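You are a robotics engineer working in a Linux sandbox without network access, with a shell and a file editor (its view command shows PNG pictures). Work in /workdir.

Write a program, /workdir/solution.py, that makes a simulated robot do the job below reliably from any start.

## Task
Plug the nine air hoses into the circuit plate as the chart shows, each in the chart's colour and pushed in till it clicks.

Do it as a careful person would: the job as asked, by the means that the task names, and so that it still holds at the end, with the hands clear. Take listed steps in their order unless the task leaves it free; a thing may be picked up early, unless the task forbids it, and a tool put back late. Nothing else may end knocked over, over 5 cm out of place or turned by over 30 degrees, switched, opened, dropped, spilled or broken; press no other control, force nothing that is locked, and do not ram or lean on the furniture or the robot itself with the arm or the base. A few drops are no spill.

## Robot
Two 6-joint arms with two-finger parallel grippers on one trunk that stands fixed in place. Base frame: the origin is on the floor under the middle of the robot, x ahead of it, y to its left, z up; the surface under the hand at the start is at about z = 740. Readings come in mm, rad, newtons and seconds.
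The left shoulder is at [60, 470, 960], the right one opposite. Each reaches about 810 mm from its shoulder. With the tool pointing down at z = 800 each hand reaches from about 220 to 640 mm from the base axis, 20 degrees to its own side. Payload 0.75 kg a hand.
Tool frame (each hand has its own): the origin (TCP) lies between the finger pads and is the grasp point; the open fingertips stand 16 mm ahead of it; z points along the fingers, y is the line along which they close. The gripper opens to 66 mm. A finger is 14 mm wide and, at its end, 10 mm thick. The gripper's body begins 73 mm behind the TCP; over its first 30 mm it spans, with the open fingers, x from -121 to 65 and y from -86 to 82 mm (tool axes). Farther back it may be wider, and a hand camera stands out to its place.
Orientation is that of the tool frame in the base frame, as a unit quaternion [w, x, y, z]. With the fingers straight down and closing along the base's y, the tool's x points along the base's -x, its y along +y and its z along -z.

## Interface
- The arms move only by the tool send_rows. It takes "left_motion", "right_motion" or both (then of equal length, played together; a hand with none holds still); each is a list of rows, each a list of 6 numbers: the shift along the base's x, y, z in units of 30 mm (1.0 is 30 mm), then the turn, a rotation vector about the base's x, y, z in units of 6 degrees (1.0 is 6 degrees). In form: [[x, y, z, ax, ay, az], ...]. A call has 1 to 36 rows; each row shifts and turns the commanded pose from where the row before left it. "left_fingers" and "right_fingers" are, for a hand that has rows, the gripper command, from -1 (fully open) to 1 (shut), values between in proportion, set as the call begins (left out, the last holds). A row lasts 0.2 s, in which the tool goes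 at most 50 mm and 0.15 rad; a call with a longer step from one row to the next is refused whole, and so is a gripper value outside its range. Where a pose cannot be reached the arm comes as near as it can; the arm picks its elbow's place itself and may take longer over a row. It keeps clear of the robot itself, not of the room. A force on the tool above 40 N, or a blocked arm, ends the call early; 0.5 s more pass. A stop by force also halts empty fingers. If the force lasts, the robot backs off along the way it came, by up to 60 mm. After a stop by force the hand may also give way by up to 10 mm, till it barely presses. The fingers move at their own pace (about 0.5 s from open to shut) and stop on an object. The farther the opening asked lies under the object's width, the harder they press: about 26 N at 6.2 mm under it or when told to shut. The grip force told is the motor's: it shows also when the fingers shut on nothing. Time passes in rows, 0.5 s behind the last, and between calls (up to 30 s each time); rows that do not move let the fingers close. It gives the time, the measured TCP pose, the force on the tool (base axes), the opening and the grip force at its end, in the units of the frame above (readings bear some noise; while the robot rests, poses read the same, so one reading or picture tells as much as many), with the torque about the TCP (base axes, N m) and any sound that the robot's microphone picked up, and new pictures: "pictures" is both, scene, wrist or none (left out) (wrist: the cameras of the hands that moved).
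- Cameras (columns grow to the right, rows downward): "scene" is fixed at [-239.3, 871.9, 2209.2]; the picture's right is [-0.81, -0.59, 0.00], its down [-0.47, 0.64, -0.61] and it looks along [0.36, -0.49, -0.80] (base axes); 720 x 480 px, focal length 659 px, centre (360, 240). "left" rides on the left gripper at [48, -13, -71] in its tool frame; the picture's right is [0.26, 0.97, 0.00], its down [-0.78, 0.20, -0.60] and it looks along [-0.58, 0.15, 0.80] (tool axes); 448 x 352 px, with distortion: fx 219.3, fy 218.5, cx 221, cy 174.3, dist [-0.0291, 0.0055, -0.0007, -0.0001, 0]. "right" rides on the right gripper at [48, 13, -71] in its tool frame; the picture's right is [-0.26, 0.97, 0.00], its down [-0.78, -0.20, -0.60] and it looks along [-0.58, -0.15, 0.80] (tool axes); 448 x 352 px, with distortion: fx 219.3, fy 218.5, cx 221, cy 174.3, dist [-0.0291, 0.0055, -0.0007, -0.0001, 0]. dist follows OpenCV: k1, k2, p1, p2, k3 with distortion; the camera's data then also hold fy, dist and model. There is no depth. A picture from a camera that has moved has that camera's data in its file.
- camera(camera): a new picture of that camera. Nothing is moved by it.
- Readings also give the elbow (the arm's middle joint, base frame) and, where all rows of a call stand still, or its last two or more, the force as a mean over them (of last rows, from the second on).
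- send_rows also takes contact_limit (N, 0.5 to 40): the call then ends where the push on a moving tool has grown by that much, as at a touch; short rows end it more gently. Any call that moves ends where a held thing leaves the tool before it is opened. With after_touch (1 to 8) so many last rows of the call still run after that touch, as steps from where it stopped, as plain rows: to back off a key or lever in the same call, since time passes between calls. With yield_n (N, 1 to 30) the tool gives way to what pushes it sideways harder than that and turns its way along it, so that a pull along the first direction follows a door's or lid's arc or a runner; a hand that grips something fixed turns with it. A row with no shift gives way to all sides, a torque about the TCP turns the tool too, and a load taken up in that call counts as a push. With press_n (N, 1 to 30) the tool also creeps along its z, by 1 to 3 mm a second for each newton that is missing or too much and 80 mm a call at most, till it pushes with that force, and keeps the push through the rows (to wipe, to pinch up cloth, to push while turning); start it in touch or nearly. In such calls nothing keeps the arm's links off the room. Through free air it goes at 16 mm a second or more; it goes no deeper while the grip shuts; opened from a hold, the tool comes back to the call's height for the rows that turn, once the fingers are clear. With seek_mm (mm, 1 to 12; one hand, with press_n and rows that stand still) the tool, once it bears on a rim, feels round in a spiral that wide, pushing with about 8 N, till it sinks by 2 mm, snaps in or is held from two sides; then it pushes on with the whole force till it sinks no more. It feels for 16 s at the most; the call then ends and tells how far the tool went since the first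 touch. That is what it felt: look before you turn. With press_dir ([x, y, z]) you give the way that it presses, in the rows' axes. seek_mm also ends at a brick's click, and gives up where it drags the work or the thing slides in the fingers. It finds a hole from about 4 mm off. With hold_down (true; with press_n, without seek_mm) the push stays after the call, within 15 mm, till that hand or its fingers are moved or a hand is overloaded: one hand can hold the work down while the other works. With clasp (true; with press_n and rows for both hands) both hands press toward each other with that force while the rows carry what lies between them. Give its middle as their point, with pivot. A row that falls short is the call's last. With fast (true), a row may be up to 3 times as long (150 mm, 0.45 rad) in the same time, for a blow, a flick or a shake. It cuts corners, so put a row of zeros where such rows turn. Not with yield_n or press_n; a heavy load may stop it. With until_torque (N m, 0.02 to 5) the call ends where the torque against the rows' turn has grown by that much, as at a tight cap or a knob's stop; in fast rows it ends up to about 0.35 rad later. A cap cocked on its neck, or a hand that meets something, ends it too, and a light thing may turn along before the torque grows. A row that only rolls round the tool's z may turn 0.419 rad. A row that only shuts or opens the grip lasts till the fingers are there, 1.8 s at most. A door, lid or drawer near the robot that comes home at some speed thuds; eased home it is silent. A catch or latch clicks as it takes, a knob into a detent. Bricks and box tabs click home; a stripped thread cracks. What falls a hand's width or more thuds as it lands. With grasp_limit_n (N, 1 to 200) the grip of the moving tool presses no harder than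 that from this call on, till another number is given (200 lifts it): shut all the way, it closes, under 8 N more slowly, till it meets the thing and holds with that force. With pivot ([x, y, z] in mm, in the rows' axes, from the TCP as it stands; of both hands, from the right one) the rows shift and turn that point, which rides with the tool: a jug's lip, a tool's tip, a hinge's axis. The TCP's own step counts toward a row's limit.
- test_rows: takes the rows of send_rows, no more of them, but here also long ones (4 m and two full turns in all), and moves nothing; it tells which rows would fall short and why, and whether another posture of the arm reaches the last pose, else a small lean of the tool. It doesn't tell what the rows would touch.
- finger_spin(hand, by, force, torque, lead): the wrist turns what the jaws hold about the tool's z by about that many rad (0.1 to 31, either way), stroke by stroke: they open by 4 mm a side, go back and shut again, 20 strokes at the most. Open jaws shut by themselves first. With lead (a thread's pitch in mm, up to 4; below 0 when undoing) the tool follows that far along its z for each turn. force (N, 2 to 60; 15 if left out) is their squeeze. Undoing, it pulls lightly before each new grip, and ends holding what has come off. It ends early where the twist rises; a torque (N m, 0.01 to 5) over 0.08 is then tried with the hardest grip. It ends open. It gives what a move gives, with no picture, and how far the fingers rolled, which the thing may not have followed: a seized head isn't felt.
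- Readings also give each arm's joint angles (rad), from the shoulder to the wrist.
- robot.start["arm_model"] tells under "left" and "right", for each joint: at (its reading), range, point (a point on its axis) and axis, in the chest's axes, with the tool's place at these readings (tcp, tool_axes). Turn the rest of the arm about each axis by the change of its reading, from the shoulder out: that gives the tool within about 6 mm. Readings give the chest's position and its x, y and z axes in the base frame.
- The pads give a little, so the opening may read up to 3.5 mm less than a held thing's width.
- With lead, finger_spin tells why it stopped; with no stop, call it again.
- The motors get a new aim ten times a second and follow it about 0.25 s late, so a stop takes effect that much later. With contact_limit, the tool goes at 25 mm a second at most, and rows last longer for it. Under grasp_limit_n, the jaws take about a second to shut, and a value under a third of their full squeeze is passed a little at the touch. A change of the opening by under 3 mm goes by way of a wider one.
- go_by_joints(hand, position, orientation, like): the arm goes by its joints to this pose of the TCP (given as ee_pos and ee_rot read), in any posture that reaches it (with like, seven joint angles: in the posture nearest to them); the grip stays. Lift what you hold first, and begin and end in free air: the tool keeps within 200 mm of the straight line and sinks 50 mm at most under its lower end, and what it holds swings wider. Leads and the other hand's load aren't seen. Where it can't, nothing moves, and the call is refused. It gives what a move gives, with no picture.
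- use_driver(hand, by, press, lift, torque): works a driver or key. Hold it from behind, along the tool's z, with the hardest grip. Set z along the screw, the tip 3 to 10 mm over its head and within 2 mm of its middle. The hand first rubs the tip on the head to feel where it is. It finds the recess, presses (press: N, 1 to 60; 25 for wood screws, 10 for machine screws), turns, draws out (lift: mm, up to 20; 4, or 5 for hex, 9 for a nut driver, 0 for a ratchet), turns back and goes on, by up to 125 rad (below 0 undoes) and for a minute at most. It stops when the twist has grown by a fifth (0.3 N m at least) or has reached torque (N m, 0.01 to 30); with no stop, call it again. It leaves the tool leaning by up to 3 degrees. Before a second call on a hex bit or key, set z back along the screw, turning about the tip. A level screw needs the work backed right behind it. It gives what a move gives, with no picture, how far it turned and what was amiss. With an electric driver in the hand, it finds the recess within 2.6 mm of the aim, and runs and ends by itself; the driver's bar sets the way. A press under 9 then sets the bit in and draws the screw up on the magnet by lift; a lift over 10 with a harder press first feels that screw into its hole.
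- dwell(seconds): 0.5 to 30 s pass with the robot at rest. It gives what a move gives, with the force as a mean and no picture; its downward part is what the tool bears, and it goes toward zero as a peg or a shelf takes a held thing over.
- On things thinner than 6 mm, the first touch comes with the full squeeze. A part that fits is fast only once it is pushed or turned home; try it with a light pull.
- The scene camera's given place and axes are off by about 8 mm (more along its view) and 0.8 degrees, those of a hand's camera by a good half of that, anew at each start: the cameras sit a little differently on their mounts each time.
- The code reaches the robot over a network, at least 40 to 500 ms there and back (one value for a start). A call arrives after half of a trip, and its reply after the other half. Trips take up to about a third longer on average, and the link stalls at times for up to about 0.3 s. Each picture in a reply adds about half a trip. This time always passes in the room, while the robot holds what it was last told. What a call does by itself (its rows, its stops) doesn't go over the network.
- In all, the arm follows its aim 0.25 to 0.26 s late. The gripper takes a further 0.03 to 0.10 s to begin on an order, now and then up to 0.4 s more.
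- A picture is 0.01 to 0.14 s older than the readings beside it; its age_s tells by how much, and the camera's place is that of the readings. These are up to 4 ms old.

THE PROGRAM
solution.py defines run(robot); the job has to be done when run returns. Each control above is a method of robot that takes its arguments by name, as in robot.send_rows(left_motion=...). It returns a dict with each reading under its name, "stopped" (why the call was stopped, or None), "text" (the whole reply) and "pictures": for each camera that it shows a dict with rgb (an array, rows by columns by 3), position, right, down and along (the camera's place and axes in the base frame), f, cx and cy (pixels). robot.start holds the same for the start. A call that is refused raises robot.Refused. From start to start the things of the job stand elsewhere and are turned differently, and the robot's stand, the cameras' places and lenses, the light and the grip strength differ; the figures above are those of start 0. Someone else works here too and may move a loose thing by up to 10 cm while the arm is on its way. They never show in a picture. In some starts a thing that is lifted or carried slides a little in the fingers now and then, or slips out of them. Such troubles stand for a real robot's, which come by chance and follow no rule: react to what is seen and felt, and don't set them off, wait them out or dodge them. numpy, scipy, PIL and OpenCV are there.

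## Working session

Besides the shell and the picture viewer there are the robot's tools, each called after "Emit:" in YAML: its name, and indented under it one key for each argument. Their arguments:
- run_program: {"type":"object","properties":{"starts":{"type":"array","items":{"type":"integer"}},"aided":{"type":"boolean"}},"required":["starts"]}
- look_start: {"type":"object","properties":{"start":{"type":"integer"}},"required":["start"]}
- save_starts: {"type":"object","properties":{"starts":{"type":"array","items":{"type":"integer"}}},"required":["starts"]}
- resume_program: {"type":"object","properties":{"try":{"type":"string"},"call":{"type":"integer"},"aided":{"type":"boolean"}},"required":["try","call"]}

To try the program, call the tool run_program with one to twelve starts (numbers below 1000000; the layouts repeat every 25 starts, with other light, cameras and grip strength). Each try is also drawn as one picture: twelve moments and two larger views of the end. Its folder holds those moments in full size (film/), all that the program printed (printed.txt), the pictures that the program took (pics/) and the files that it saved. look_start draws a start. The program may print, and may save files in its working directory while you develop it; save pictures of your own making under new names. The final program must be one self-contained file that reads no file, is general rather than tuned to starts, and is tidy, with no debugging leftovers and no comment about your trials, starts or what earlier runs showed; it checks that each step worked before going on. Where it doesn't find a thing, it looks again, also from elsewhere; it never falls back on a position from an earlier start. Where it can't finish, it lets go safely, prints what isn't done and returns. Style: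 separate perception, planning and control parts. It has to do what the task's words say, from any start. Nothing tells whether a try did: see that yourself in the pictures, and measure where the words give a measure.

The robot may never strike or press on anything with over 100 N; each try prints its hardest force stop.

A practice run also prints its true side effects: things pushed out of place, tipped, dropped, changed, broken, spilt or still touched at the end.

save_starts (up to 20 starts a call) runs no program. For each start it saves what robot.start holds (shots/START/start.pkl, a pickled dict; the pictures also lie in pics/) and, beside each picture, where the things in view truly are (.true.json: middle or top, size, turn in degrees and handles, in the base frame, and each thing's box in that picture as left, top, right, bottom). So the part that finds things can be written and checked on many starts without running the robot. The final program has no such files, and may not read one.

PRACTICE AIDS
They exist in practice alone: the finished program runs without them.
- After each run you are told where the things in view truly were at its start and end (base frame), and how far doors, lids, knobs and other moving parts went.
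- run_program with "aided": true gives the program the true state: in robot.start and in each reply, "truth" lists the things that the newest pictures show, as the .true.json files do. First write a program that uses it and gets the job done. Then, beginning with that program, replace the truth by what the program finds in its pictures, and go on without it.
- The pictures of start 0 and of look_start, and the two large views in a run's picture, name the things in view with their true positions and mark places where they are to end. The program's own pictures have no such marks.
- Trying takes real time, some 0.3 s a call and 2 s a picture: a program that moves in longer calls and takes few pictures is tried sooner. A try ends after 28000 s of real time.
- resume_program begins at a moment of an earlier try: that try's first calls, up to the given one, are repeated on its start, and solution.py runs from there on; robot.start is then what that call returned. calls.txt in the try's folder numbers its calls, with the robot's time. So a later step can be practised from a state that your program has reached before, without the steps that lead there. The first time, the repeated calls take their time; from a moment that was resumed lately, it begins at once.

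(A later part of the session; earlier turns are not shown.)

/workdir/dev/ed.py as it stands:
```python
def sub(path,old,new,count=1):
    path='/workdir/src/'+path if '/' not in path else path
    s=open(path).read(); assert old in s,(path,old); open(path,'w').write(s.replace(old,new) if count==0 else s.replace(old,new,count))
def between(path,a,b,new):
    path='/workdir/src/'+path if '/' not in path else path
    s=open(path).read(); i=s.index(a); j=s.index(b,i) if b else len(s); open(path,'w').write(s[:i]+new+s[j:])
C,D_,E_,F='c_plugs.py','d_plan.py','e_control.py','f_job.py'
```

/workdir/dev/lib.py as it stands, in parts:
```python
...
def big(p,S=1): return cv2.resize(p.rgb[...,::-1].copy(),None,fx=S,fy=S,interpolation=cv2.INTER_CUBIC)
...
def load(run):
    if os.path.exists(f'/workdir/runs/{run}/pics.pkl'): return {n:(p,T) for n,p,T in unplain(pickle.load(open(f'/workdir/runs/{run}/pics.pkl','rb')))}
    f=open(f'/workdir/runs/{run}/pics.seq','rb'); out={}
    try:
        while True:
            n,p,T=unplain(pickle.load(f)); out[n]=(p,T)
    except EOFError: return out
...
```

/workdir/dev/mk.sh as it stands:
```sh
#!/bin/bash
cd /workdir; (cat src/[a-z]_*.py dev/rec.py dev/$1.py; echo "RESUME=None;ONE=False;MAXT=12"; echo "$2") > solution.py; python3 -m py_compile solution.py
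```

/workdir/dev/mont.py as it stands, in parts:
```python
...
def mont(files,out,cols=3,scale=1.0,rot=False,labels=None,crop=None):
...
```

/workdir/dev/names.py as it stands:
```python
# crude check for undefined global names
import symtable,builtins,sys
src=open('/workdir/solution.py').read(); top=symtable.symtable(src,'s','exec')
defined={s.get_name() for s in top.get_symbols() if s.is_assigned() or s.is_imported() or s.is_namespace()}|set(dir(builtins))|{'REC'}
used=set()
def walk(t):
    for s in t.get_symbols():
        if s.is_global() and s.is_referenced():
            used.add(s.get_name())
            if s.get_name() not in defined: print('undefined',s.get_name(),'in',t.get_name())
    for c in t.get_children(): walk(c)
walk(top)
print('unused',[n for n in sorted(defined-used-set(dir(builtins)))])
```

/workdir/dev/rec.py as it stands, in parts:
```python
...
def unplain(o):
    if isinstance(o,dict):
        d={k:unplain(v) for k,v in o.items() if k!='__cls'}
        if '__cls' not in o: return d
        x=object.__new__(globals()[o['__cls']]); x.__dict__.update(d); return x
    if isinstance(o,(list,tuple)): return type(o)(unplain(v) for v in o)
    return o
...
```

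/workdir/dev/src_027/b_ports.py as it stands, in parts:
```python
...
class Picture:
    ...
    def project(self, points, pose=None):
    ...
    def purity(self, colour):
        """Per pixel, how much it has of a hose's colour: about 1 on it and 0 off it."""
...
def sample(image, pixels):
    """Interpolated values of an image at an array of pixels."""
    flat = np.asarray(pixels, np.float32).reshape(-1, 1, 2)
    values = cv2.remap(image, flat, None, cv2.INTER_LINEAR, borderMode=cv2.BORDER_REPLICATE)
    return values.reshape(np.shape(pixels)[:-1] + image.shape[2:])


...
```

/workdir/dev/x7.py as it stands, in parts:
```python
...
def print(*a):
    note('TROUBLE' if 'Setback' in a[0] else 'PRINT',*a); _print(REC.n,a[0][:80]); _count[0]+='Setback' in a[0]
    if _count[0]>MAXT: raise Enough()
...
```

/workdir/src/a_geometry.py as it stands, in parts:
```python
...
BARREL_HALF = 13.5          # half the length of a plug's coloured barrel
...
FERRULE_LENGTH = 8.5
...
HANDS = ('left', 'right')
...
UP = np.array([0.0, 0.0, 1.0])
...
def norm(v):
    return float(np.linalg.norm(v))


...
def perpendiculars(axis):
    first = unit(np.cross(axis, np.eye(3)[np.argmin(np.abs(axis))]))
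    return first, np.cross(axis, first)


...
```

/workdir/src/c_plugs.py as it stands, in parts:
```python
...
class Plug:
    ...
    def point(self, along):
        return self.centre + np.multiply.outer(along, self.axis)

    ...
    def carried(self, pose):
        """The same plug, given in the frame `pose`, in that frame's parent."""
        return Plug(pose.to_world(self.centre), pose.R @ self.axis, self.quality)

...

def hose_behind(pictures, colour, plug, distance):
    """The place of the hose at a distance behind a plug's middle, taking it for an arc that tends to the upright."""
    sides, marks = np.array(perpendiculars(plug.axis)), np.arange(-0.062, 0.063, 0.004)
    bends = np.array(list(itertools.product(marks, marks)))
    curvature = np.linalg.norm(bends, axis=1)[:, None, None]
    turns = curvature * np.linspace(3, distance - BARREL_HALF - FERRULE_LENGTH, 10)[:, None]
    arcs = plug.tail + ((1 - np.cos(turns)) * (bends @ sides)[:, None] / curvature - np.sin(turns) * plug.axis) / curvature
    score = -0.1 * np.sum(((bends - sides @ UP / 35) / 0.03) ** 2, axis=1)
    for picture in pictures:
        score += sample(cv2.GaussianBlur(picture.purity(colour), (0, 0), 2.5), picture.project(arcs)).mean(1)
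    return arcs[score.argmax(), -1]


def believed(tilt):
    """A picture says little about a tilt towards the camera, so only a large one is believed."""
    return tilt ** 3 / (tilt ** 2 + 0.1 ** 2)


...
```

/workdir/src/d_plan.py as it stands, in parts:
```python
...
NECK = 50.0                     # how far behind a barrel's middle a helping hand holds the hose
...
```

View /workdir/v/m.png

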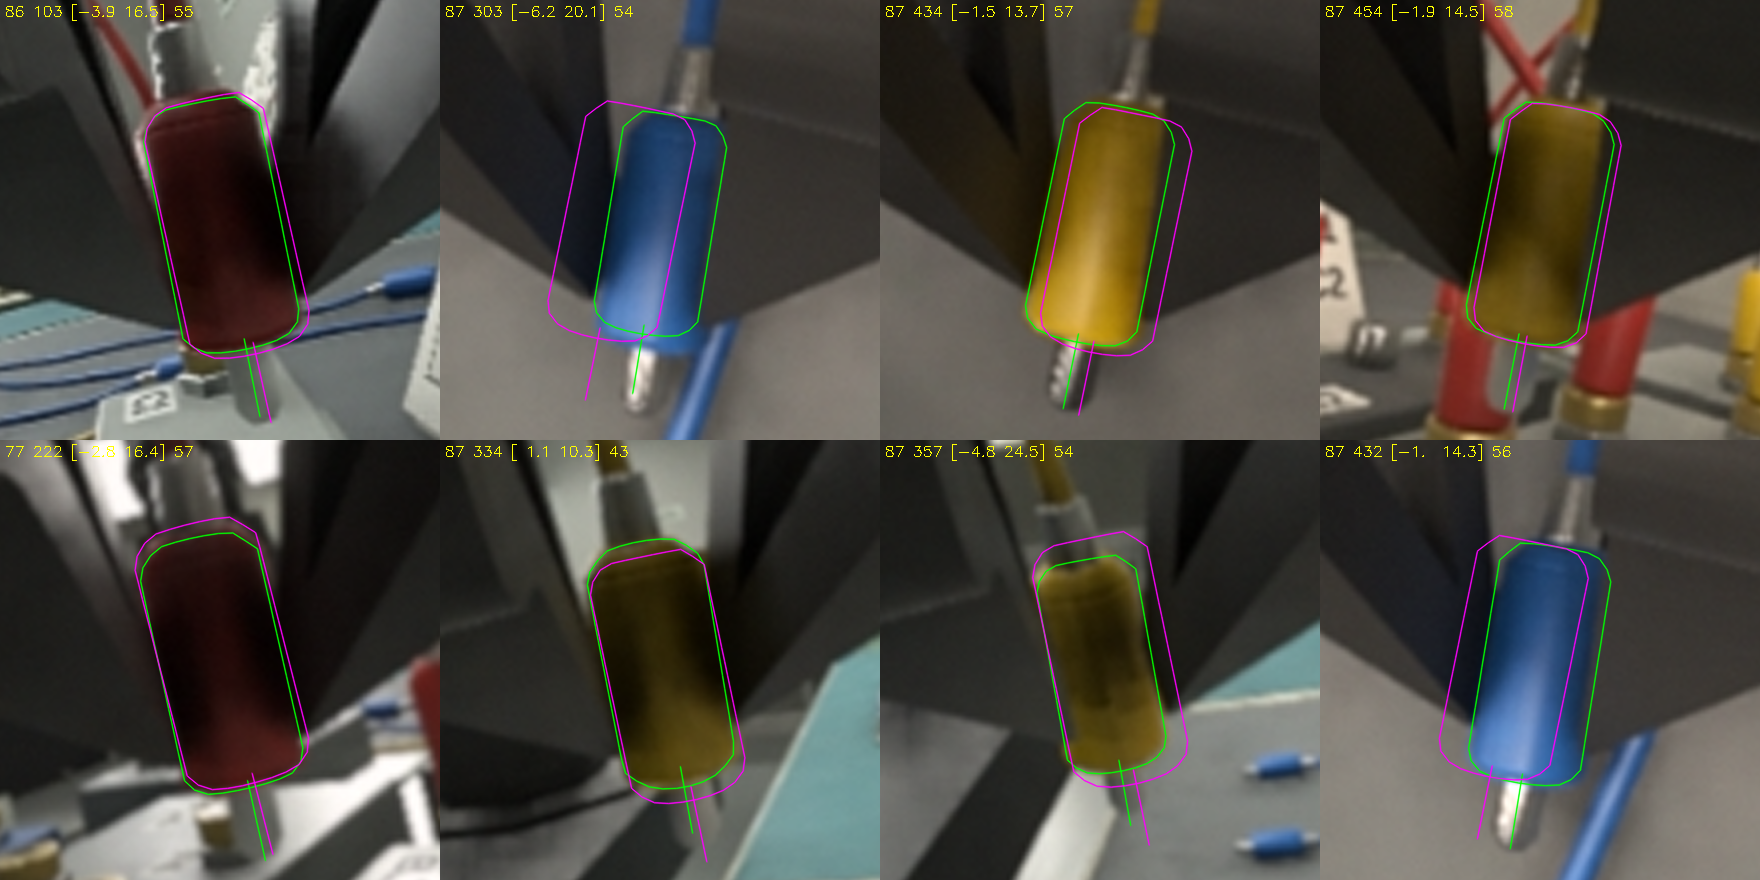

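```bash
cd /workdir; export OMP_NUM_THREADS=1 OPENBLAS_NUM_THREADS=1; cat > /tmp/e.py <<'EOF'
exec(open('/workdir/dev/ed.py').read())
between(C,"def hose_behind(","def believed(",'''def neck_place(pictures, colour, plug, distance):
    """Where to pinch a plug's hose: a distance behind the barrel's middle, or nearer if the hose bends away before."""
    sides, marks = np.array(perpendiculars(plug.axis)), np.arange(-1.95, 2, 0.13) + 0.01
    bends = np.array([bend for bend in itertools.product(marks, marks) if norm(bend) < 2.2])
    runs = np.arange(2, 39, 2.0)
    spreads = np.array([np.clip((runs - first) / length, 0, 1) for first, length in ((0, 38), (8, 22), (8, 12), (16, 12))])
    angles = np.linalg.norm(bends, axis=1)[:, None, None]
    turns = angles * spreads
    steps = np.sin(turns)[..., None] * (bends @ sides / angles[:, 0])[:, None, None] - np.cos(turns)[..., None] * plug.axis
    curves = plug.tail + 2.0 * np.cumsum(steps, axis=2)
    score = -0.1 * np.sum((bends - sides @ UP) ** 2, axis=1)[:, None] - [0, 0.01, 0.02, 0.02]
    for picture in pictures:
        tinted = cv2.GaussianBlur(picture.purity(colour), (0, 0), 2.5)
        score += np.stack([sample(tinted, picture.project(curves[:, index])).mean(1) for index in range(len(spreads))], 1)
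    best = np.unravel_index(score.argmax(), score.shape)
    behind = runs + BARREL_HALF + FERRULE_LENGTH
    return curves[best][(behind <= distance - 10) | (behind <= distance) & (turns[best] < 0.8)][-1]


''')
sub(F,"hose_behind(","neck_place(",0)
EOF
python3 /tmp/e.py; cat > dev/t75.py <<'EOF'
exec(open('/workdir/dev/lib.py').read())
import re
def vec(s): return np.array([float(x) for x in s.split()])
ims=[];lab=[]
for spec in sys.argv[1:]:
    run,ns=spec.split(':'); P_=load(run)
    for n in map(int,ns.split(',')):
        cps=sorted(int(f.split('_')[-1][:-4]) for f in glob.glob(f'runs/{run}/cp_*.pkl')); cp=max(c for c in cps if c<n)
        d=unplain(pickle.load(open(f'runs/{run}/cp_{cp}.pkl','rb')))['state']; h=[x for x in HANDS if d['grips'][x]][0]
        pics=[P_[n][0],P_[n+1][0]]; plug=d['grips'][h].carried(P_[n][1][h]); t0=time.time()
        neck=neck_place(pics,d['colour'],plug,NECK); print(run,n,neck-plug.point(-NECK),round(norm(neck-plug.centre)),round(time.time()-t0,2))
        for p in pics:
            im=big(p,2); uv=(p.project(neck)+.5)*2; cv2.circle(im,tuple(map(int,uv)),4,(0,255,0),1)
            ims.append(cv2.getRectSubPix(im,(300,300),(float(uv[0]),float(uv[1])+20))); lab.append(str(n))
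mont(ims,'v/m.png',6,1,True,lab)
EOF
python3 dev/t75.py 030_start83:71,92,110,127,145,200,218,450 029_start87:9,28,46,6
```

```text
030_start83 71 [  6.01   2.68 -13.44] 37 0.15
030_start83 92 [  2.39   3.09 -10.99] 39 0.13
030_start83 110 [ -1.3    4.7  -11.67] 39 0.11
030_start83 127 [ 1.62  3.19 -5.11] 45 0.12
030_start83 145 [ 3.25  1.58 -5.12] 45 0.13
030_start83 200 [ 1.2   5.57 -7.59] 43 0.12
030_start83 218 [ 1.78  1.73 -6.62] 43 0.13
030_start83 450 [  1.12  -4.42 -11.3 ] 39 0.11
029_start87 9 [  0.6    5.26 -11.98] 38 0.13
029_start87 28 [ -3.34  -5.61 -13.22] 37 0.13
029_start87 46 [ -0.55  -8.1  -12.53] 38 0.08
029_start87 6 [  1.22   4.75 -11.66] 39 0.09
```

View /workdir/v/m.png

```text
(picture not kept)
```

```bash
cd /workdir; awk '/^62[0-9] /{f=1} /^64[5-9] /{f=0} /^69[0-9] /{f=1} /^71[2-9] /{f=0} f' runs/030_start87/log.txt | cut -c1-420
```

```text
620 send_rows t=1249.6 left n=21 p=[335.1, 79.3, 942.1] F=[-5.2, 4.9, 0.4] w=66.1 {'left_fingers': -1.0}  
621 camera {'camera': 'left'}
622 camera {'camera': 'right'}
   # neck [ 5.29  6.84 -1.83]
623 send_rows t=1252.3 left n=7 p=[319.2, 40.9, 900.0] F=[-4.9, 6.0, 2.4] w=66.1   
624 camera {'camera': 'left'}
625 camera {'camera': 'right'}
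   # neck [ 5.29  6.84 -1.83]
626 send_rows t=1254.8 left n=6 p=[305.5, 11.1, 888.9] F=[-5.0, 6.3, 1.3] w=66.1   
627 camera {'camera': 'left'}
628 camera {'camera': 'right'}
   # neck [ 5.34  5.36 -1.4 ]
   # >> settle left
629 send_rows t=1256.6 left n=2 p=[304.3, 6.6, 888.9] F=[-4.8, 5.6, 2.3] w=66.1   
   # left [ 0.62  0.71  1.14 -0.15  0.07 -0.16]
   # >> close left
630 send_rows t=1258.3 left n=3 p=[304.2, 5.0, 889.0] F=[-5.7, 4.8, 1.1] w=2.5 {'left_fingers': 1.0}  
   # expected [41.  -0.3 34.4] ax[0.81 0.   0.59] q0.00 ang 54.0 got [40.   0.2 35.6] ax[0.81 0.   0.59] q0.00 ang 53.8
   # CHECKPOINT 630 630
   # >> let_go left
631 send_rows t=1260.8 left n=3 p=[303.8, 5.1, 889.2] F=[-1.4, 1.2, -0.2] w=25.8 {'left_fingers': 0.21212121212121215}  
632 send_rows t=1262.9 left n=7 p=[327.0, 49.3, 921.8] F=[4.2, -5.9, -3.2] w=25.8   
633 send_rows t=1268.4 left n=21 p=[335.9, 328.0, 1033.3] F=[5.6, -2.8, 2.1] w=25.8   
   # CHECKPOINT 633 633
   # >> bring_second right S2
634 send_rows t=1272.3 right n=24 p=[241.7, 32.5, 841.0] F=[-3.8, -4.9, 1.9] w=12.2   {'right hand out of reach, approached as far as the arm can': "row 9 (row 9: the arm can't take that pose from this posture; short by 14.0 mm and 0.07 rad)"}
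635 send_rows t=1276.1 right n=14 p=[305.4, -12.9, 835.7] F=[-0.4, -5.7, 1.8] w=12.2   
   # TROUBLE Setback: a move has failed: the way is out of reach
   # >> regroup
636 dwell t=1277.8  {'seconds': 1.0}  
637 send_rows t=1279.5 right n=5 p=[304.0, -12.7, 850.5] F=[-0.5, 0.1, -4.6] w=12.2   
638 camera {'camera': 'right'}
   # CHECKPOINT 638 638
   # >> bring_second right S2
639 send_rows t=1283.7 right n=10 p=[343.5, 50.3, 890.1] F=[-2.8, -7.1, 0.9] w=12.4   
640 go_by_joints t=1284.6 right n=0 p=[343.3, 50.1, 895.7] F=[3.3, 7.5, -3.7] w=12.4 {'hand': 'right', 'position': [342.1937747492336, 52.67474654767496, 917.5984828943047], 'orientation': [0.46202200780410235, -0.20433243361786574, 0.8482340048524092, 0.1590062699660292], 'like': [1.2597876675089899, 0.5727203866708523, 0.0, 1.6266241422325696, 1.701520967969946, -0.5819272915948799, -1.222091121770931]}  
   # >> plug_in
641 send_rows t=1287.1 right n=9 p=[342.3, 46.6, 832.3] F=[-1.2, -3.6, 2.7] w=12.4   
642 camera {'camera': 'right'}
   # held [-0.5  0.1  8.8] ax[0.86 0.01 0.52] q0.71 ang 58.9 port True [-0.21 -0.23 -0.62]
643 send_rows t=1288.9 right n=3 p=[339.1, 46.8, 818.7] F=[-0.8, -6.1, 1.6] w=12.4   
644 send_rows t=1290.0 right n=2 p=[343.9, 48.5, 817.1] F=[-2.4, -5.3, 3.2] w=12.4   
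690 send_rows t=1396.8 left n=3 p=[281.2, -18.6, 830.0] F=[-2.7, 4.5, 3.4] w=12.4   
   # above [-0.75  0.45  4.75] for [-0.  -0.5  0. ]
691 send_rows t=1398.0 left n=3 p=[282.1, -19.3, 823.4] F=[-2.2, 6.3, 4.4] w=12.4   
   # landing [ 0.09  0.99 -1.92]
692 send_rows t=1399.3 left n=3 p=[282.3, -20.4, 823.0] F=[-3.4, 9.8, 12.6] w=12.4   
   # push 5 [ 1.14 -0.54 -2.29]
693 send_rows t=1403.2 left n=16 p=[283.2, -22.1, 822.5] F=[0.2, 1.3, 9.9] w=12.4   
   # push 8 [ 2.24 -2.3  -2.71]
694 send_rows t=1407.1 left n=16 p=[284.8, -23.1, 819.2] F=[2.0, -2.0, 7.3] w=12.4   
   # push 11 [ 3.78 -3.19 -6.07]
695 send_rows t=1408.2 left n=2 p=[284.7, -23.3, 818.2] F=[-0.3, 3.1, 14.3] w=12.4   
   # push 13 [ 3.81 -3.32 -7.07]
696 send_rows t=1409.2 left n=2 p=[284.7, -23.3, 815.0] F=[1.2, -1.2, 11.7] w=12.4   {'left hand out of reach, approached as far as the arm can': "row 2 (row 2: the arm would meet the robot's body; short by 3.0 mm and 0.0 rad)", 'heard': 'snap'}
   # push 15 [  3.78  -3.22 -10.37]
   # SEATED P1 left 1 [ 0.09  0.99 -1.92] [  4.81   1.25 -10.37]
697 send_rows t=1410.3 left n=2 p=[284.6, -23.2, 815.0] F=[0.6, -2.0, 11.1] w=12.4   
   # >> let_go left
698 send_rows t=1412.6 left n=3 p=[284.4, -22.6, 814.3] F=[-0.5, -0.1, -0.7] w=26.3 {'left_fingers': 0.21212121212121215}  
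699 send_rows t=1414.7 left n=7 p=[253.5, 23.3, 833.6] F=[3.0, -6.4, -4.1] w=26.3   
700 send_rows t=1418.7 left n=16 p=[330.2, 339.6, 1011.8] F=[0.3, -0.6, -4.1] w=26.3   
701 go_by_joints t=1419.7 left n=0 p=[337.9, 327.6, 1032.6] F=[0.7, 0.0, -3.7] w=26.3 {'hand': 'left', 'position': [339.973458711439, 326.1158239391397, 1044.590293786184], 'orientation': [0.1319854143911673, 0.15793707888642308, 0.978507980435949, -0.012564303561120607], 'like': [0.5173429839272907, -0.29511196984081983, 0.0, 1.997723087478535, -0.05993621887069223, 1.2229564475323886, 0.202876772586008]}  
   # CHECKPOINT 701 701
   # >> hand_over
702 send_rows t=1429.5 right n=7 p=[254.8, -123.5, 918.9] F=[3.8, 4.5, -3.3] w=2.5   
703 send_rows t=1434.3 left n=18 p=[162.8, -62.5, 922.1] F=[-0.1, 6.0, 1.3] w=66.0 {'left_fingers': -1.0}  
704 camera {'camera': 'left'}
   # hanging [ 227.5 -104.4  869.3] ax[ 0.45 -0.3  -0.84] q0.69 ang 152.1
705 send_rows t=1437.1 left n=9 p=[176.0, -78.3, 879.1] F=[0.7, 5.8, 2.5] w=66.0   {'left hand out of reach, approached as far as the arm can': "row 7 (row 7: the arm would meet the robot's body; short by 6.0 mm and 0.052 rad)"}
706 send_rows t=1439.7 left n=8 p=[161.9, -64.9, 919.6] F=[0.0, -0.6, -4.7] w=66.0   
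   # TROUBLE Setback: a move has failed: the way is out of reach
   # >> regroup
707 dwell t=1441.4  {'seconds': 1.0}  
708 send_rows t=1442.7 left n=3 p=[161.3, -65.7, 922.2] F=[0.5, -2.0, -3.8] w=66.0 {'left_fingers': -1.0}  
709 send_rows t=1444.8 left n=7 p=[122.8, -35.2, 953.0] F=[-0.3, -8.2, -2.3] w=66.0   
710 send_rows t=1449.0 left n=15 p=[336.0, 324.9, 1029.2] F=[5.6, -3.0, 0.6] w=66.0   
711 go_by_joints t=1449.9 left n=0 p=[337.2, 326.3, 1032.3] F=[-1.7, 1.3, -2.2] w=66.0 {'hand': 'left', 'position': [339.66635591927434, 325.245495359389, 1040.7406148742423], 'orientation': [0.12534382390584772, 0.1584720967855397, 0.9792812708405583, -0.01355407429357283], 'like': [0.5173429839272907, -0.29511196984081983, 0.0, 1.997723087478535, -0.05993621887069223, 1.2229564475323886, 0.202876772586008]}  
   # CHECKPOINT 711 711
   # >> hand_over
```

```bash
cd /workdir; python3 - <<'EOF'
exec(open('/workdir/dev/ed.py').read())
sub(C,"behind <= distance - 10","behind <= distance - 6")
EOF
python3 dev/names.py; dev/mk.sh x7 "MAXT=14"; rm -rf dev/src_031; cp -r src dev/src_031; rm /tmp/held.pkl
```

```text
unused ['D', 'copy', 'run']
```

Emit:
run_program:
  starts: [85,88,89,90,91,92,94,95,96,97,98,99]

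```text
start 85: the program ran to its end; ended at 1207 s after 623 calls; force stops 0; side effects: none; picture: runs/031_start85/film.png
truly, at the start (base frame, mm): air hose middle [529.0, 296.0, 743.0]; hose plug middle [384.0, 295.0, 747.0], turned -89.0 degrees; hose plug middle [674.0, 297.0, 747.0], turned -89.0 degrees; air hose middle [452.0, 284.0, 743.0]; hose plug middle [306.0, 286.0, 747.0], turned -91.0 degrees; hose plug middle [597.0, 281.0, 747.0], turned -91.0 degrees; air hose middle [558.0, 201.0, 743.0]; hose plug middle [415.0, 221.0, 747.0], turned -98.0 degrees; hose plug middle [702.0, 181.0, 747.0], turned -98.0 degrees; air hose middle [460.0, 181.0, 743.0]; hose plug middle [339.0, 178.0, 747.0], turned -88.0 degrees; hose plug middle [580.0, 185.0, 747.0], turned -88.0 degrees; air hose middle [464.0, 132.0, 743.0]; hose plug middle [344.0, 141.0, 747.0], turned -94.0 degrees; hose plug middle [584.0, 123.0, 747.0], turned -94.0 degrees; air hose middle [436.0, -376.0, 743.0]
truly, at the end (base frame, mm): air hose middle [351.0, -45.0, 879.0]; hose plug middle [342.0, -77.0, 806.0], turned -108.0 degrees; hose plug middle [342.0, 14.0, 805.0], turned 35.0 degrees; air hose middle [386.0, -146.0, 874.0]; hose plug middle [342.0, -120.0, 806.0], turned -105.0 degrees; hose plug middle [411.0, -120.0, 805.0], turned 57.0 degrees; air hose middle [409.0, -223.0, 869.0]; hose plug middle [342.0, -162.0, 805.0], turned -123.0 degrees; hose plug middle [449.0, -291.0, 805.0], turned 151.0 degrees; air hose middle [412.0, -221.0, 837.0]; hose plug middle [424.0, -185.0, 806.0], turned 122.0 degrees; hose plug middle [450.0, -248.0, 806.0], turned -114.0 degrees; air hose middle [422.0, -7.0, 854.0]; hose plug middle [425.0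, -56.0, 805.0], turned -131.0 degrees; hose plug middle [387.0, 14.0, 805.0], turned 96.0 degrees; air hose middle [489.0, -64.0, 865.0]
219 Setback: a move has failed: stopped in row 10 (right hand): the held thing left 
623 All nine hoses are plugged in.

start 88: the program ran to its end; ended at 1395 s after 623 calls; force stops 0; side effects: none; picture: runs/031_start88/film.png
truly, at the start (base frame, mm): air hose middle [467.0, 356.0, 743.0]; hose plug middle [327.0, 393.0, 747.0], turned -105.0 degrees; hose plug middle [608.0, 320.0, 747.0], turned -105.0 degrees; air hose middle [564.0, 259.0, 743.0]; hose plug middle [419.0, 272.0, 747.0], turned -95.0 degrees; hose plug middle [708.0, 246.0, 747.0], turned -95.0 degrees; air hose middle [457.0, 213.0, 743.0]; hose plug middle [312.0, 210.0, 747.0], turned -89.0 degrees; hose plug middle [603.0, 215.0, 747.0], turned -89.0 degrees; air hose middle [511.0, 159.0, 743.0]; hose plug middle [391.0, 168.0, 747.0], turned -94.0 degrees; hose plug middle [631.0, 151.0, 747.0], turned -94.0 degrees; air hose middle [401.0, 142.0, 743.0]; hose plug middle [283.0, 165.0, 747.0], turned -101.0 degrees; hose plug middle [519.0, 119.0, 747.0], turned -101.0 degrees; air hose middle [524.0, -431.0, 743.0]
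truly, at the end (base frame, mm): air hose middle [359.0, -46.0, 878.0]; hose plug middle [343.0, 13.0, 805.0], turned -145.0 degrees; hose plug middle [342.0, -78.0, 805.0], turned 120.0 degrees; air hose middle [406.0, -226.0, 871.0]; hose plug middle [342.0, -162.0, 805.0], turned -123.0 degrees; hose plug middle [448.0, -292.0, 806.0], turned 155.0 degrees; air hose middle [389.0, -141.0, 876.0]; hose plug middle [342.0, -119.0, 805.0], turned -106.0 degrees; hose plug middle [411.0, -120.0, 805.0], turned 55.0 degrees; air hose middle [444.0, -206.0, 864.0]; hose plug middle [423.0, -184.0, 805.0], turned -175.0 degrees; hose plug middle [449.0, -247.0, 807.0], turned -136.0 degrees; air hose middle [401.0, -40.0, 858.0]; hose plug middle [425.0, -56.0, 805.0], turned -160.0 degrees; hose plug middle [388.0, 14.0, 805.0], turned 91.0 degrees; air hose middle [540.0, 58.0, 871.0]
148 Setback: the hose lies out of reach
321 Setback: the plug has shifted in the fingers
623 All nine hoses are plugged in.

start 89: the program ran to its end; ended at 1065 s after 568 calls; force stops 0; side effects: none; picture: runs/031_start89/film.png
truly, at the start (base frame, mm): air hose middle [542.0, 347.0, 743.0]; hose plug middle [397.0, 333.0, 747.0], turned -85.0 degrees; hose plug middle [686.0, 360.0, 747.0], turned -85.0 degrees; air hose middle [430.0, 325.0, 743.0]; hose plug middle [285.0, 318.0, 747.0], turned -87.0 degrees; hose plug middle [575.0, 331.0, 747.0], turned -87.0 degrees; air hose middle [550.0, 234.0, 743.0]; hose plug middle [407.0, 254.0, 747.0], turned -98.0 degrees; hose plug middle [694.0, 213.0, 747.0], turned -99.0 degrees; air hose middle [490.0, 214.0, 743.0]; hose plug middle [370.0, 221.0, 747.0], turned -92.0 degrees; hose plug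 middle [609.0, 203.0, 747.0], turned -97.0 degrees; air hose middle [461.0, 179.0, 743.0]; hose plug middle [341.0, 175.0, 747.0], turned -88.0 degrees; hose plug middle [581.0, 183.0, 747.0], turned -88.0 degrees; air hose middle [515.0, -356.0, 743.0]
truly, at the end (base frame, mm): air hose middle [378.0, -87.0, 879.0]; hose plug middle [342.0, -70.0, 805.0], turned -108.0 degrees; hose plug middle [411.0, -70.0, 805.0], turned 55.0 degrees; air hose middle [356.0, 2.0, 877.0]; hose plug middle [342.0, -28.0, 805.0], turned -95.0 degrees; hose plug middle [342.0, 64.0, 806.0], turned 35.0 degrees; air hose middle [403.0, -175.0, 870.0]; hose plug middle [342.0, -112.0, 805.0], turned -124.0 degrees; hose plug middle [448.0, -242.0, 805.0], turned 156.0 degrees; air hose middle [451.0, -172.0, 869.0]; hose plug middle [425.0, -134.0, 805.0], turned -123.0 degrees; hose plug middle [448.0, -198.0, 805.0], turned 136.0 degrees; air hose middle [397.0, 7.0, 855.0]; hose plug middle [425.0, -6.0, 805.0], turned -152.0 degrees; hose plug middle [387.0, 63.0, 806.0], turned 106.0 degrees; air hose middle [498.0, -19.0, 853.0]
568 All nine hoses are plugged in.

start 90: the program ran to its end; ended at 1107 s after 571 calls; force stops 0; side effects: none; picture: runs/031_start90/film.png
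truly, at the start (base frame, mm): air hose middle [487.0, 394.0, 743.0]; hose plug middle [345.0, 425.0, 747.0], turned -102.0 degrees; hose plug middle [629.0, 363.0, 747.0], turned -103.0 degrees; air hose middle [414.0, 336.0, 743.0]; hose plug middle [271.0, 319.0, 747.0], turned -79.0 degrees; hose plug middle [555.0, 315.0, 747.0], turned -109.0 degrees; air hose middle [468.0, 255.0, 743.0]; hose plug middle [323.0, 254.0, 747.0], turned -90.0 degrees; hose plug middle [614.0, 256.0, 747.0], turned -90.0 degrees; air hose middle [488.0, 232.0, 745.0]; hose plug middle [394.0, 300.0, 747.0], turned -137.0 degrees; hose plug middle [603.0, 214.0, 747.0], turned -86.0 degrees; air hose middle [418.0, 190.0, 743.0]; hose plug middle [299.0, 199.0, 747.0], turned -94.0 degrees; hose plug middle [538.0, 182.0, 747.0], turned -95.0 degrees; air hose middle [437.0, -336.0, 743.0]
truly, at the end (base frame, mm): air hose middle [307.0, 19.0, 879.0]; hose plug middle [293.0, 64.0, 806.0], turned -161.0 degrees; hose plug middle [293.0, -28.0, 805.0], turned 9.0 degrees; air hose middle [310.0, -103.0, 855.0]; hose plug middle [293.0, -70.0, 805.0], turned -175.0 degrees; hose plug middle [360.0, -70.0, 805.0], turned 88.0 degrees; air hose middle [340.0, -182.0, 857.0]; hose plug middle [399.0, -241.0, 805.0], turned -92.0 degrees; hose plug middle [293.0, -112.0, 805.0], turned 4.0 degrees; air hose middle [350.0, 6.0, 852.0]; hose plug middle [375.0, -5.0, 805.0], turned 135.0 degrees; hose plug middle [338.0, 62.0, 805.0], turned 157.0 degrees; air hose middle [400.0, -168.0, 869.0]; hose plug middle [374.0, -134.0, 805.0], turned -116.0 degrees; hose plug middle [399.0, -197.0, 805.0], turned 145.0 degrees; air hose middle [493.0, 108.0, 870.0]
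571 All nine hoses are plugged in.

start 91: the program ran to its end; ended at 1301 s after 655 calls; force stops 0; side effects: none; picture: runs/031_start91/film.png
truly, at the start (base frame, mm): air hose middle [531.0, 329.0, 743.0]; hose plug middle [392.0, 368.0, 747.0], turned -109.0 degrees; hose plug middle [672.0, 293.0, 747.0], turned -106.0 degrees; air hose middle [401.0, 355.0, 743.0]; hose plug middle [260.0, 323.0, 747.0], turned -77.0 degrees; hose plug middle [543.0, 387.0, 747.0], turned -77.0 degrees; air hose middle [457.0, 280.0, 743.0]; hose plug middle [312.0, 280.0, 747.0], turned -90.0 degrees; hose plug middle [603.0, 281.0, 747.0], turned -90.0 degrees; air hose middle [494.0, 213.0, 743.0]; hose plug middle [374.0, 222.0, 747.0], turned -94.0 degrees; hose plug middle [614.0, 205.0, 747.0], turned -94.0 degrees; air hose middle [393.0, 176.0, 743.0]; hose plug middle [273.0, 179.0, 747.0], turned -91.0 degrees; hose plug middle [513.0, 173.0, 747.0], turned -91.0 degrees; air hose middle [416.0, -310.0, 743.0]
truly, at the end (base frame, mm): air hose middle [336.0, -182.0, 867.0]; hose plug middle [293.0, -112.0, 805.0], turned -170.0 degrees; hose plug middle [400.0, -242.0, 805.0], turned -147.0 degrees; air hose middle [301.0, -95.0, 842.0]; hose plug middle [360.0, -70.0, 805.0], turned -106.0 degrees; hose plug middle [293.0, -70.0, 805.0], turned -5.0 degrees; air hose middle [312.0, 23.0, 875.0]; hose plug middle [293.0, 64.0, 805.0], turned -136.0 degrees; hose plug middle [293.0, -28.0, 805.0], turned 11.0 degrees; air hose middle [398.0, -169.0, 870.0]; hose plug middle [374.0, -134.0, 806.0], turned -115.0 degrees; hose plug middle [398.0, -198.0, 805.0], turned 146.0 degrees; air hose middle [367.0, 37.0, 830.0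]; hose plug middle [375.0, -6.0, 805.0], turned -136.0 degrees; hose plug middle [337.0, 62.0, 805.0], turned 103.0 degrees; air hose middle [438.0, -15.0, 865.0]
316 Setback: the plug does not click into V4
655 All nine hoses are plugged in.

start 92: the program ran to its end; ended at 1359 s after 580 calls; force stops 0; side effects: none; picture: runs/031_start92/film.png
truly, at the start (base frame, mm): air hose middle [546.0, 340.0, 743.0]; hose plug middle [401.0, 346.0, 747.0], turned -93.0 degrees; hose plug middle [691.0, 333.0, 747.0], turned -93.0 degrees; air hose middle [530.0, 306.0, 744.0]; hose plug middle [463.0, 409.0, 747.0], turned -176.0 degrees; hose plug middle [663.0, 277.0, 747.0], turned -90.0 degrees; air hose middle [427.0, 302.0, 743.0]; hose plug middle [283.0, 303.0, 747.0], turned -90.0 degrees; hose plug middle [565.0, 270.0, 747.0], turned -116.0 degrees; air hose middle [521.0, 200.0, 744.0]; hose plug middle [402.0, 220.0, 748.0], turned -101.0 degrees; hose plug middle [640.0, 186.0, 747.0], turned -97.0 degrees; air hose middle [435.0, 209.0, 743.0]; hose plug middle [316.0, 220.0, 747.0], turned -95.0 degrees; hose plug middle [554.0, 190.0, 747.0], turned -104.0 degrees; air hose middle [493.0, -331.0, 743.0]
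truly, at the end (base frame, mm): air hose middle [385.0, -85.0, 878.0]; hose plug middle [342.0, -69.0, 805.0], turned -108.0 degrees; hose plug middle [411.0, -70.0, 805.0], turned 48.0 degrees; air hose middle [359.0, 1.0, 877.0]; hose plug middle [342.0, -28.0, 805.0], turned -135.0 degrees; hose plug middle [344.0, 63.0, 805.0], turned 63.0 degrees; air hose middle [407.0, -173.0, 870.0]; hose plug middle [342.0, -112.0, 805.0], turned -115.0 degrees; hose plug middle [448.0, -242.0, 805.0], turned 179.0 degrees; air hose middle [399.0, 19.0, 866.0]; hose plug middle [425.0, -7.0, 806.0], turned -161.0 degrees; hose plug middle [386.0, 63.0, 805.0], turned 132.0 degrees; air hose middle [445.0, -169.0, 872.0]; hose plug middle [425.0, -134.0, 806.0], turned -124.0 degrees; hose plug middle [450.0, -198.0, 806.0], turned -95.0 degrees; air hose middle [542.0, 109.0, 871.0]
243 Setback: the plug is not where it was
259 Setback: the plug is not where it was
483 Setback: a move has failed: the way is out of reach
492 Setback: a move has failed: the way is out of reach
578 All nine hoses are plugged in.

start 94: the program ran to its end; ended at 1122 s after 554 calls; force stops 0; side effects: none; picture: runs/031_start94/film.png
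truly, at the start (base frame, mm): air hose middle [506.0, 378.0, 743.0]; hose plug middle [361.0, 370.0, 747.0], turned -87.0 degrees; hose plug middle [651.0, 385.0, 747.0], turned -87.0 degrees; air hose middle [570.0, 323.0, 743.0]; hose plug middle [426.0, 302.0, 747.0], turned -82.0 degrees; hose plug middle [714.0, 344.0, 747.0], turned -82.0 degrees; air hose middle [524.0, 251.0, 743.0]; hose plug middle [379.0, 267.0, 747.0], turned -96.0 degrees; hose plug middle [668.0, 235.0, 747.0], turned -96.0 degrees; air hose middle [409.0, 226.0, 743.0]; hose plug middle [289.0, 222.0, 747.0], turned -88.0 degrees; hose plug middle [529.0, 230.0, 747.0], turned -88.0 degrees; air hose middle [401.0, 182.0, 743.0]; hose plug middle [280.0, 182.0, 747.0], turned -90.0 degrees; hose plug middle [521.0, 182.0, 747.0], turned -90.0 degrees; air hose middle [442.0, -339.0, 743.0]
truly, at the end (base frame, mm): air hose middle [382.0, -53.0, 831.0]; hose plug middle [342.0, -69.0, 805.0], turned -109.0 degrees; hose plug middle [411.0, -70.0, 805.0], turned 50.0 degrees; air hose middle [392.0, -185.0, 868.0]; hose plug middle [450.0, -242.0, 806.0], turned 5.0 degrees; hose plug middle [342.0, -112.0, 805.0], turned 42.0 degrees; air hose middle [349.0, 3.0, 880.0]; hose plug middle [342.0, -28.0, 805.0], turned -113.0 degrees; hose plug middle [343.0, 63.0, 805.0], turned 35.0 degrees; air hose middle [448.0, -173.0, 870.0]; hose plug middle [448.0, -198.0, 806.0], turned -67.0 degrees; hose plug middle [425.0, -134.0, 805.0], turned 58.0 degrees; air hose middle [416.0, 34.0, 852.0]; hose plug middle [386.0, 63.0, 806.0], turned -103.0 degrees; hose plug middle [425.0, -6.0, 805.0], turned 45.0 degrees; air hose middle [490.0, -107.0, 867.0]
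554 All nine hoses are plugged in.

start 95: the program ran to its end; ended at 1542 s after 795 calls; force stops 2, the hardest at 56 N; side effects: none; picture: runs/031_start95/film.png
truly, at the start (base frame, mm): air hose middle [580.0, 256.0, 744.0]; hose plug middle [456.0, 324.0, 747.0], turned -129.0 degrees; hose plug middle [720.0, 222.0, 747.0], turned -99.0 degrees; air hose middle [484.0, 272.0, 745.0]; hose plug middle [355.0, 321.0, 747.0], turned -101.0 degrees; hose plug middle [544.0, 163.0, 750.0], turned 179.0 degrees; air hose middle [423.0, 260.0, 746.0]; hose plug middle [282.0, 237.0, 747.0], turned -87.0 degrees; hose plug middle [550.0, 325.0, 748.0], turned -49.0 degrees; air hose middle [495.0, 157.0, 743.0]; hose plug middle [376.0, 149.0, 747.0], turned -94.0 degrees; hose plug middle [613.0, 165.0, 747.0], turned -94.0 degrees; air hose middle [424.0, 155.0, 744.0]; hose plug middle [310.0, 193.0, 747.0], turned -111.0 degrees; hose plug middle [537.0, 115.0, 747.0], turned -108.0 degrees; air hose middle [422.0, -393.0, 743.0]
truly, at the end (base frame, mm): air hose middle [408.0, -227.0, 870.0]; hose plug middle [343.0, -162.0, 805.0], turned -93.0 degrees; hose plug middle [448.0, -291.0, 806.0], turned 125.0 degrees; air hose middle [398.0, -137.0, 871.0]; hose plug middle [342.0, -119.0, 805.0], turned -22.0 degrees; hose plug middle [411.0, -120.0, 805.0], turned 53.0 degrees; air hose middle [344.0, -39.0, 882.0]; hose plug middle [343.0, -78.0, 805.0], turned -51.0 degrees; hose plug middle [342.0, 15.0, 805.0], turned -33.0 degrees; air hose middle [425.0, -202.0, 821.0]; hose plug middle [449.0, -247.0, 805.0], turned 18.0 degrees; hose plug middle [425.0, -183.0, 805.0], turned 155.0 degrees; air hose middle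 [416.0, -28.0, 862.0]; hose plug middle [425.0, -56.0, 805.0], turned -66.0 degrees; hose plug middle [387.0, 14.0, 805.0], turned 33.0 degrees; air hose middle [539.0, 60.0, 871.0]
360 Setback: the plug has shifted in the fingers
402 Setback: a move has failed: stopped in row 6 (right hand): the force on the tool
431 Setback: a move has failed: stopped in row 6 (right hand): the force on the tool
795 All nine hoses are plugged in.

start 96: the program ran to its end; ended at 1287 s after 628 calls; force stops 0; side effects: none; picture: runs/031_start96/film.png
truly, at the start (base frame, mm): air hose middle [487.0, 278.0, 744.0]; hose plug middle [357.0, 343.0, 747.0], turned -117.0 degrees; hose plug middle [622.0, 225.0, 747.0], turned -107.0 degrees; air hose middle [378.0, 328.0, 743.0]; hose plug middle [233.0, 344.0, 747.0], turned -96.0 degrees; hose plug middle [522.0, 312.0, 747.0], turned -96.0 degrees; air hose middle [401.0, 279.0, 745.0]; hose plug middle [256.0, 281.0, 747.0], turned -91.0 degrees; hose plug middle [547.0, 279.0, 748.0], turned -90.0 degrees; air hose middle [502.0, 267.0, 743.0]; hose plug middle [387.0, 238.0, 747.0], turned -80.0 degrees; hose plug middle [617.0, 299.0, 747.0], turned -81.0 degrees; air hose middle [403.0, 183.0, 743.0]; hose plug middle [283.0, 177.0, 747.0], turned -87.0 degrees; hose plug middle [523.0, 190.0, 747.0], turned -87.0 degrees; air hose middle [498.0, -366.0, 743.0]
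truly, at the end (base frame, mm): air hose middle [334.0, -183.0, 867.0]; hose plug middle [293.0, -112.0, 805.0], turned 169.0 degrees; hose plug middle [400.0, -242.0, 805.0], turned -124.0 degrees; air hose middle [300.0, -97.0, 840.0]; hose plug middle [293.0, -71.0, 805.0], turned 125.0 degrees; hose plug middle [360.0, -70.0, 805.0], turned 128.0 degrees; air hose middle [283.0, 11.0, 879.0]; hose plug middle [293.0, 64.0, 805.0], turned -178.0 degrees; hose plug middle [293.0, -27.0, 805.0], turned 14.0 degrees; air hose middle [402.0, -172.0, 867.0]; hose plug middle [398.0, -198.0, 805.0], turned -65.0 degrees; hose plug middle [374.0, -134.0, 805.0], turned 64.0 degrees; air hose middle [358.0, 1.0, 850.0]; hose plug middle [375.0, -6.0, 806.0], turned -160.0 degrees; hose plug middle [338.0, 62.0, 806.0], turned 100.0 degrees; air hose middle [497.0, -38.0, 871.0]
628 All nine hoses are plugged in.

start 97: the program ran to its end; ended at 1466 s after 762 calls; force stops 0; side effects: none; picture: runs/031_start97/film.png
truly, at the start (base frame, mm): air hose middle [465.0, 355.0, 743.0]; hose plug middle [322.0, 384.0, 747.0], turned -101.0 degrees; hose plug middle [607.0, 326.0, 747.0], turned -102.0 degrees; air hose middle [502.0, 302.0, 743.0]; hose plug middle [357.0, 314.0, 747.0], turned -95.0 degrees; hose plug middle [646.0, 289.0, 747.0], turned -95.0 degrees; air hose middle [515.0, 217.0, 743.0]; hose plug middle [371.0, 198.0, 747.0], turned -83.0 degrees; hose plug middle [659.0, 234.0, 747.0], turned -83.0 degrees; air hose middle [354.0, 227.0, 743.0]; hose plug middle [234.0, 217.0, 747.0], turned -85.0 degrees; hose plug middle [473.0, 237.0, 747.0], turned -85.0 degrees; air hose middle [370.0, 178.0, 743.0]; hose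 plug middle [250.0, 167.0, 747.0], turned -84.0 degrees; hose plug middle [489.0, 190.0, 747.0], turned -84.0 degrees; air hose middle [471.0, -315.0, 743.0]
truly, at the end (base frame, mm): air hose middle [299.0, -91.0, 832.0]; hose plug middle [360.0, -70.0, 806.0], turned -125.0 degrees; hose plug middle [293.0, -70.0, 806.0], turned -2.0 degrees; air hose middle [328.0, -190.0, 851.0]; hose plug middle [400.0, -242.0, 806.0], turned 6.0 degrees; hose plug middle [293.0, -111.0, 805.0], turned 5.0 degrees; air hose middle [306.0, 21.0, 879.0]; hose plug middle [292.0, -27.0, 805.0], turned -169.0 degrees; hose plug middle [293.0, 64.0, 805.0], turned 18.0 degrees; air hose middle [396.0, -173.0, 870.0]; hose plug middle [398.0, -198.0, 805.0], turned -66.0 degrees; hose plug middle [374.0, -134.0, 805.0], turned 64.0 degrees; air hose middle [352.0, 48.0, 821.0]; hose plug middle [336.0, 62.0, 807.0], turned -71.0 degrees; hose plug middle [375.0, -5.0, 805.0], turned 54.0 degrees; air hose middle [438.0, -17.0, 865.0]
564 Setback: the plug does not click into S2
650 Setback: the plug does not click into S2
762 All nine hoses are plugged in.

start 98: the program ran to its end; ended at 1210 s after 547 calls; force stops 0; side effects: none; picture: runs/031_start98/film.png
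truly, at the start (base frame, mm): air hose middle [474.0, 374.0, 743.0]; hose plug middle [329.0, 373.0, 747.0], turned -90.0 degrees; hose plug middle [619.0, 374.0, 747.0], turned -90.0 degrees; air hose middle [465.0, 321.0, 743.0]; hose plug middle [320.0, 329.0, 747.0], turned -93.0 degrees; hose plug middle [610.0, 312.0, 747.0], turned -93.0 degrees; air hose middle [489.0, 254.0, 743.0]; hose plug middle [345.0, 267.0, 747.0], turned -95.0 degrees; hose plug middle [634.0, 240.0, 747.0], turned -96.0 degrees; air hose middle [440.0, 206.0, 744.0]; hose plug middle [329.0, 161.0, 747.0], turned -62.0 degrees; hose plug middle [556.0, 232.0, 747.0], turned -86.0 degrees; air hose middle [363.0, 214.0, 743.0]; hose plug middle [245.0, 236.0, 747.0], turned -101.0 degrees; hose plug middle [482.0, 192.0, 747.0], turned -100.0 degrees; air hose middle [481.0, -350.0, 746.0]
truly, at the end (base frame, mm): air hose middle [309.0, 20.0, 878.0]; hose plug middle [294.0, 63.0, 805.0], turned -145.0 degrees; hose plug middle [293.0, -27.0, 805.0], turned 9.0 degrees; air hose middle [298.0, -90.0, 837.0]; hose plug middle [360.0, -70.0, 805.0], turned -142.0 degrees; hose plug middle [294.0, -70.0, 805.0], turned 5.0 degrees; air hose middle [332.0, -187.0, 862.0]; hose plug middle [400.0, -242.0, 805.0], turned 8.0 degrees; hose plug middle [293.0, -112.0, 805.0], turned 5.0 degrees; air hose middle [371.0, 22.0, 848.0]; hose plug middle [338.0, 62.0, 805.0], turned 172.0 degrees; hose plug middle [375.0, -6.0, 805.0], turned 121.0 degrees; air hose middle [395.0, -170.0, 871.0]; hose plug middle [400.0, -198.0, 806.0], turned 26.0 degrees; hose plug middle [374.0, -134.0, 805.0], turned 64.0 degrees; air hose middle [437.0, -14.0, 867.0]
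253 Setback: a move has failed: stopped in row 8 (left hand): the held thing left th
547 All nine hoses are plugged in.

start 99: the program ran to its end; ended at 1502 s after 748 calls; force stops 0; side effects: none; picture: runs/031_start99/film.png
truly, at the start (base frame, mm): air hose middle [569.0, 282.0, 743.0]; hose plug middle [430.0, 295.0, 747.0], turned -113.0 degrees; hose plug middle [712.0, 289.0, 747.0], turned -93.0 degrees; air hose middle [468.0, 305.0, 744.0]; hose plug middle [603.0, 251.0, 747.0], turned -116.0 degrees; air hose middle [585.0, 244.0, 751.0]; hose plug middle [577.0, 371.0, 747.0], turned 163.0 degrees; hose plug middle [689.0, 176.0, 748.0], turned -89.0 degrees; air hose middle [453.0, 202.0, 745.0]; hose plug middle [332.0, 207.0, 747.0], turned -92.0 degrees; hose plug middle [573.0, 205.0, 747.0], turned -90.0 degrees; air hose middle [428.0, 124.0, 743.0]; hose plug middle [308.0, 112.0, 747.0], turned -84.0 degrees; hose plug middle [548.0, 136.0, 747.0], turned -84.0 degrees; air hose middle [534.0, -384.0, 743.0]; hose plug middle [414.0, -389.0, 747.0], turned -88.0 degrees
truly, at the end (base frame, mm): air hose middle [383.0, -139.0, 878.0]; hose plug middle [342.0, -120.0, 805.0], turned -110.0 degrees; hose plug middle [411.0, -120.0, 805.0], turned 47.0 degrees; air hose middle [365.0, -36.0, 877.0]; hose plug middle [342.0, -78.0, 806.0], turned -32.0 degrees; hose plug middle [343.0, 13.0, 805.0], turned 37.0 degrees; air hose middle [390.0, -233.0, 870.0]; hose plug middle [342.0, -162.0, 805.0], turned -152.0 degrees; hose plug middle [449.0, -292.0, 805.0], turned -110.0 degrees; air hose middle [447.0, -239.0, 827.0]; hose plug middle [448.0, -248.0, 805.0], turned 151.0 degrees; hose plug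 middle [425.0, -185.0, 806.0], turned -127.0 degrees; air hose middle [397.0, -27.0, 869.0]; hose plug middle [425.0, -56.0, 805.0], turned -164.0 degrees; hose plug middle [387.0, 14.0, 806.0], turned 53.0 degrees; air hose middle [489.0, -63.0, 865.0]
109 Setback: the plug has shifted in the fingers
601 Setback: the plug has shifted in the fingers
748 All nine hoses are plugged in.
```

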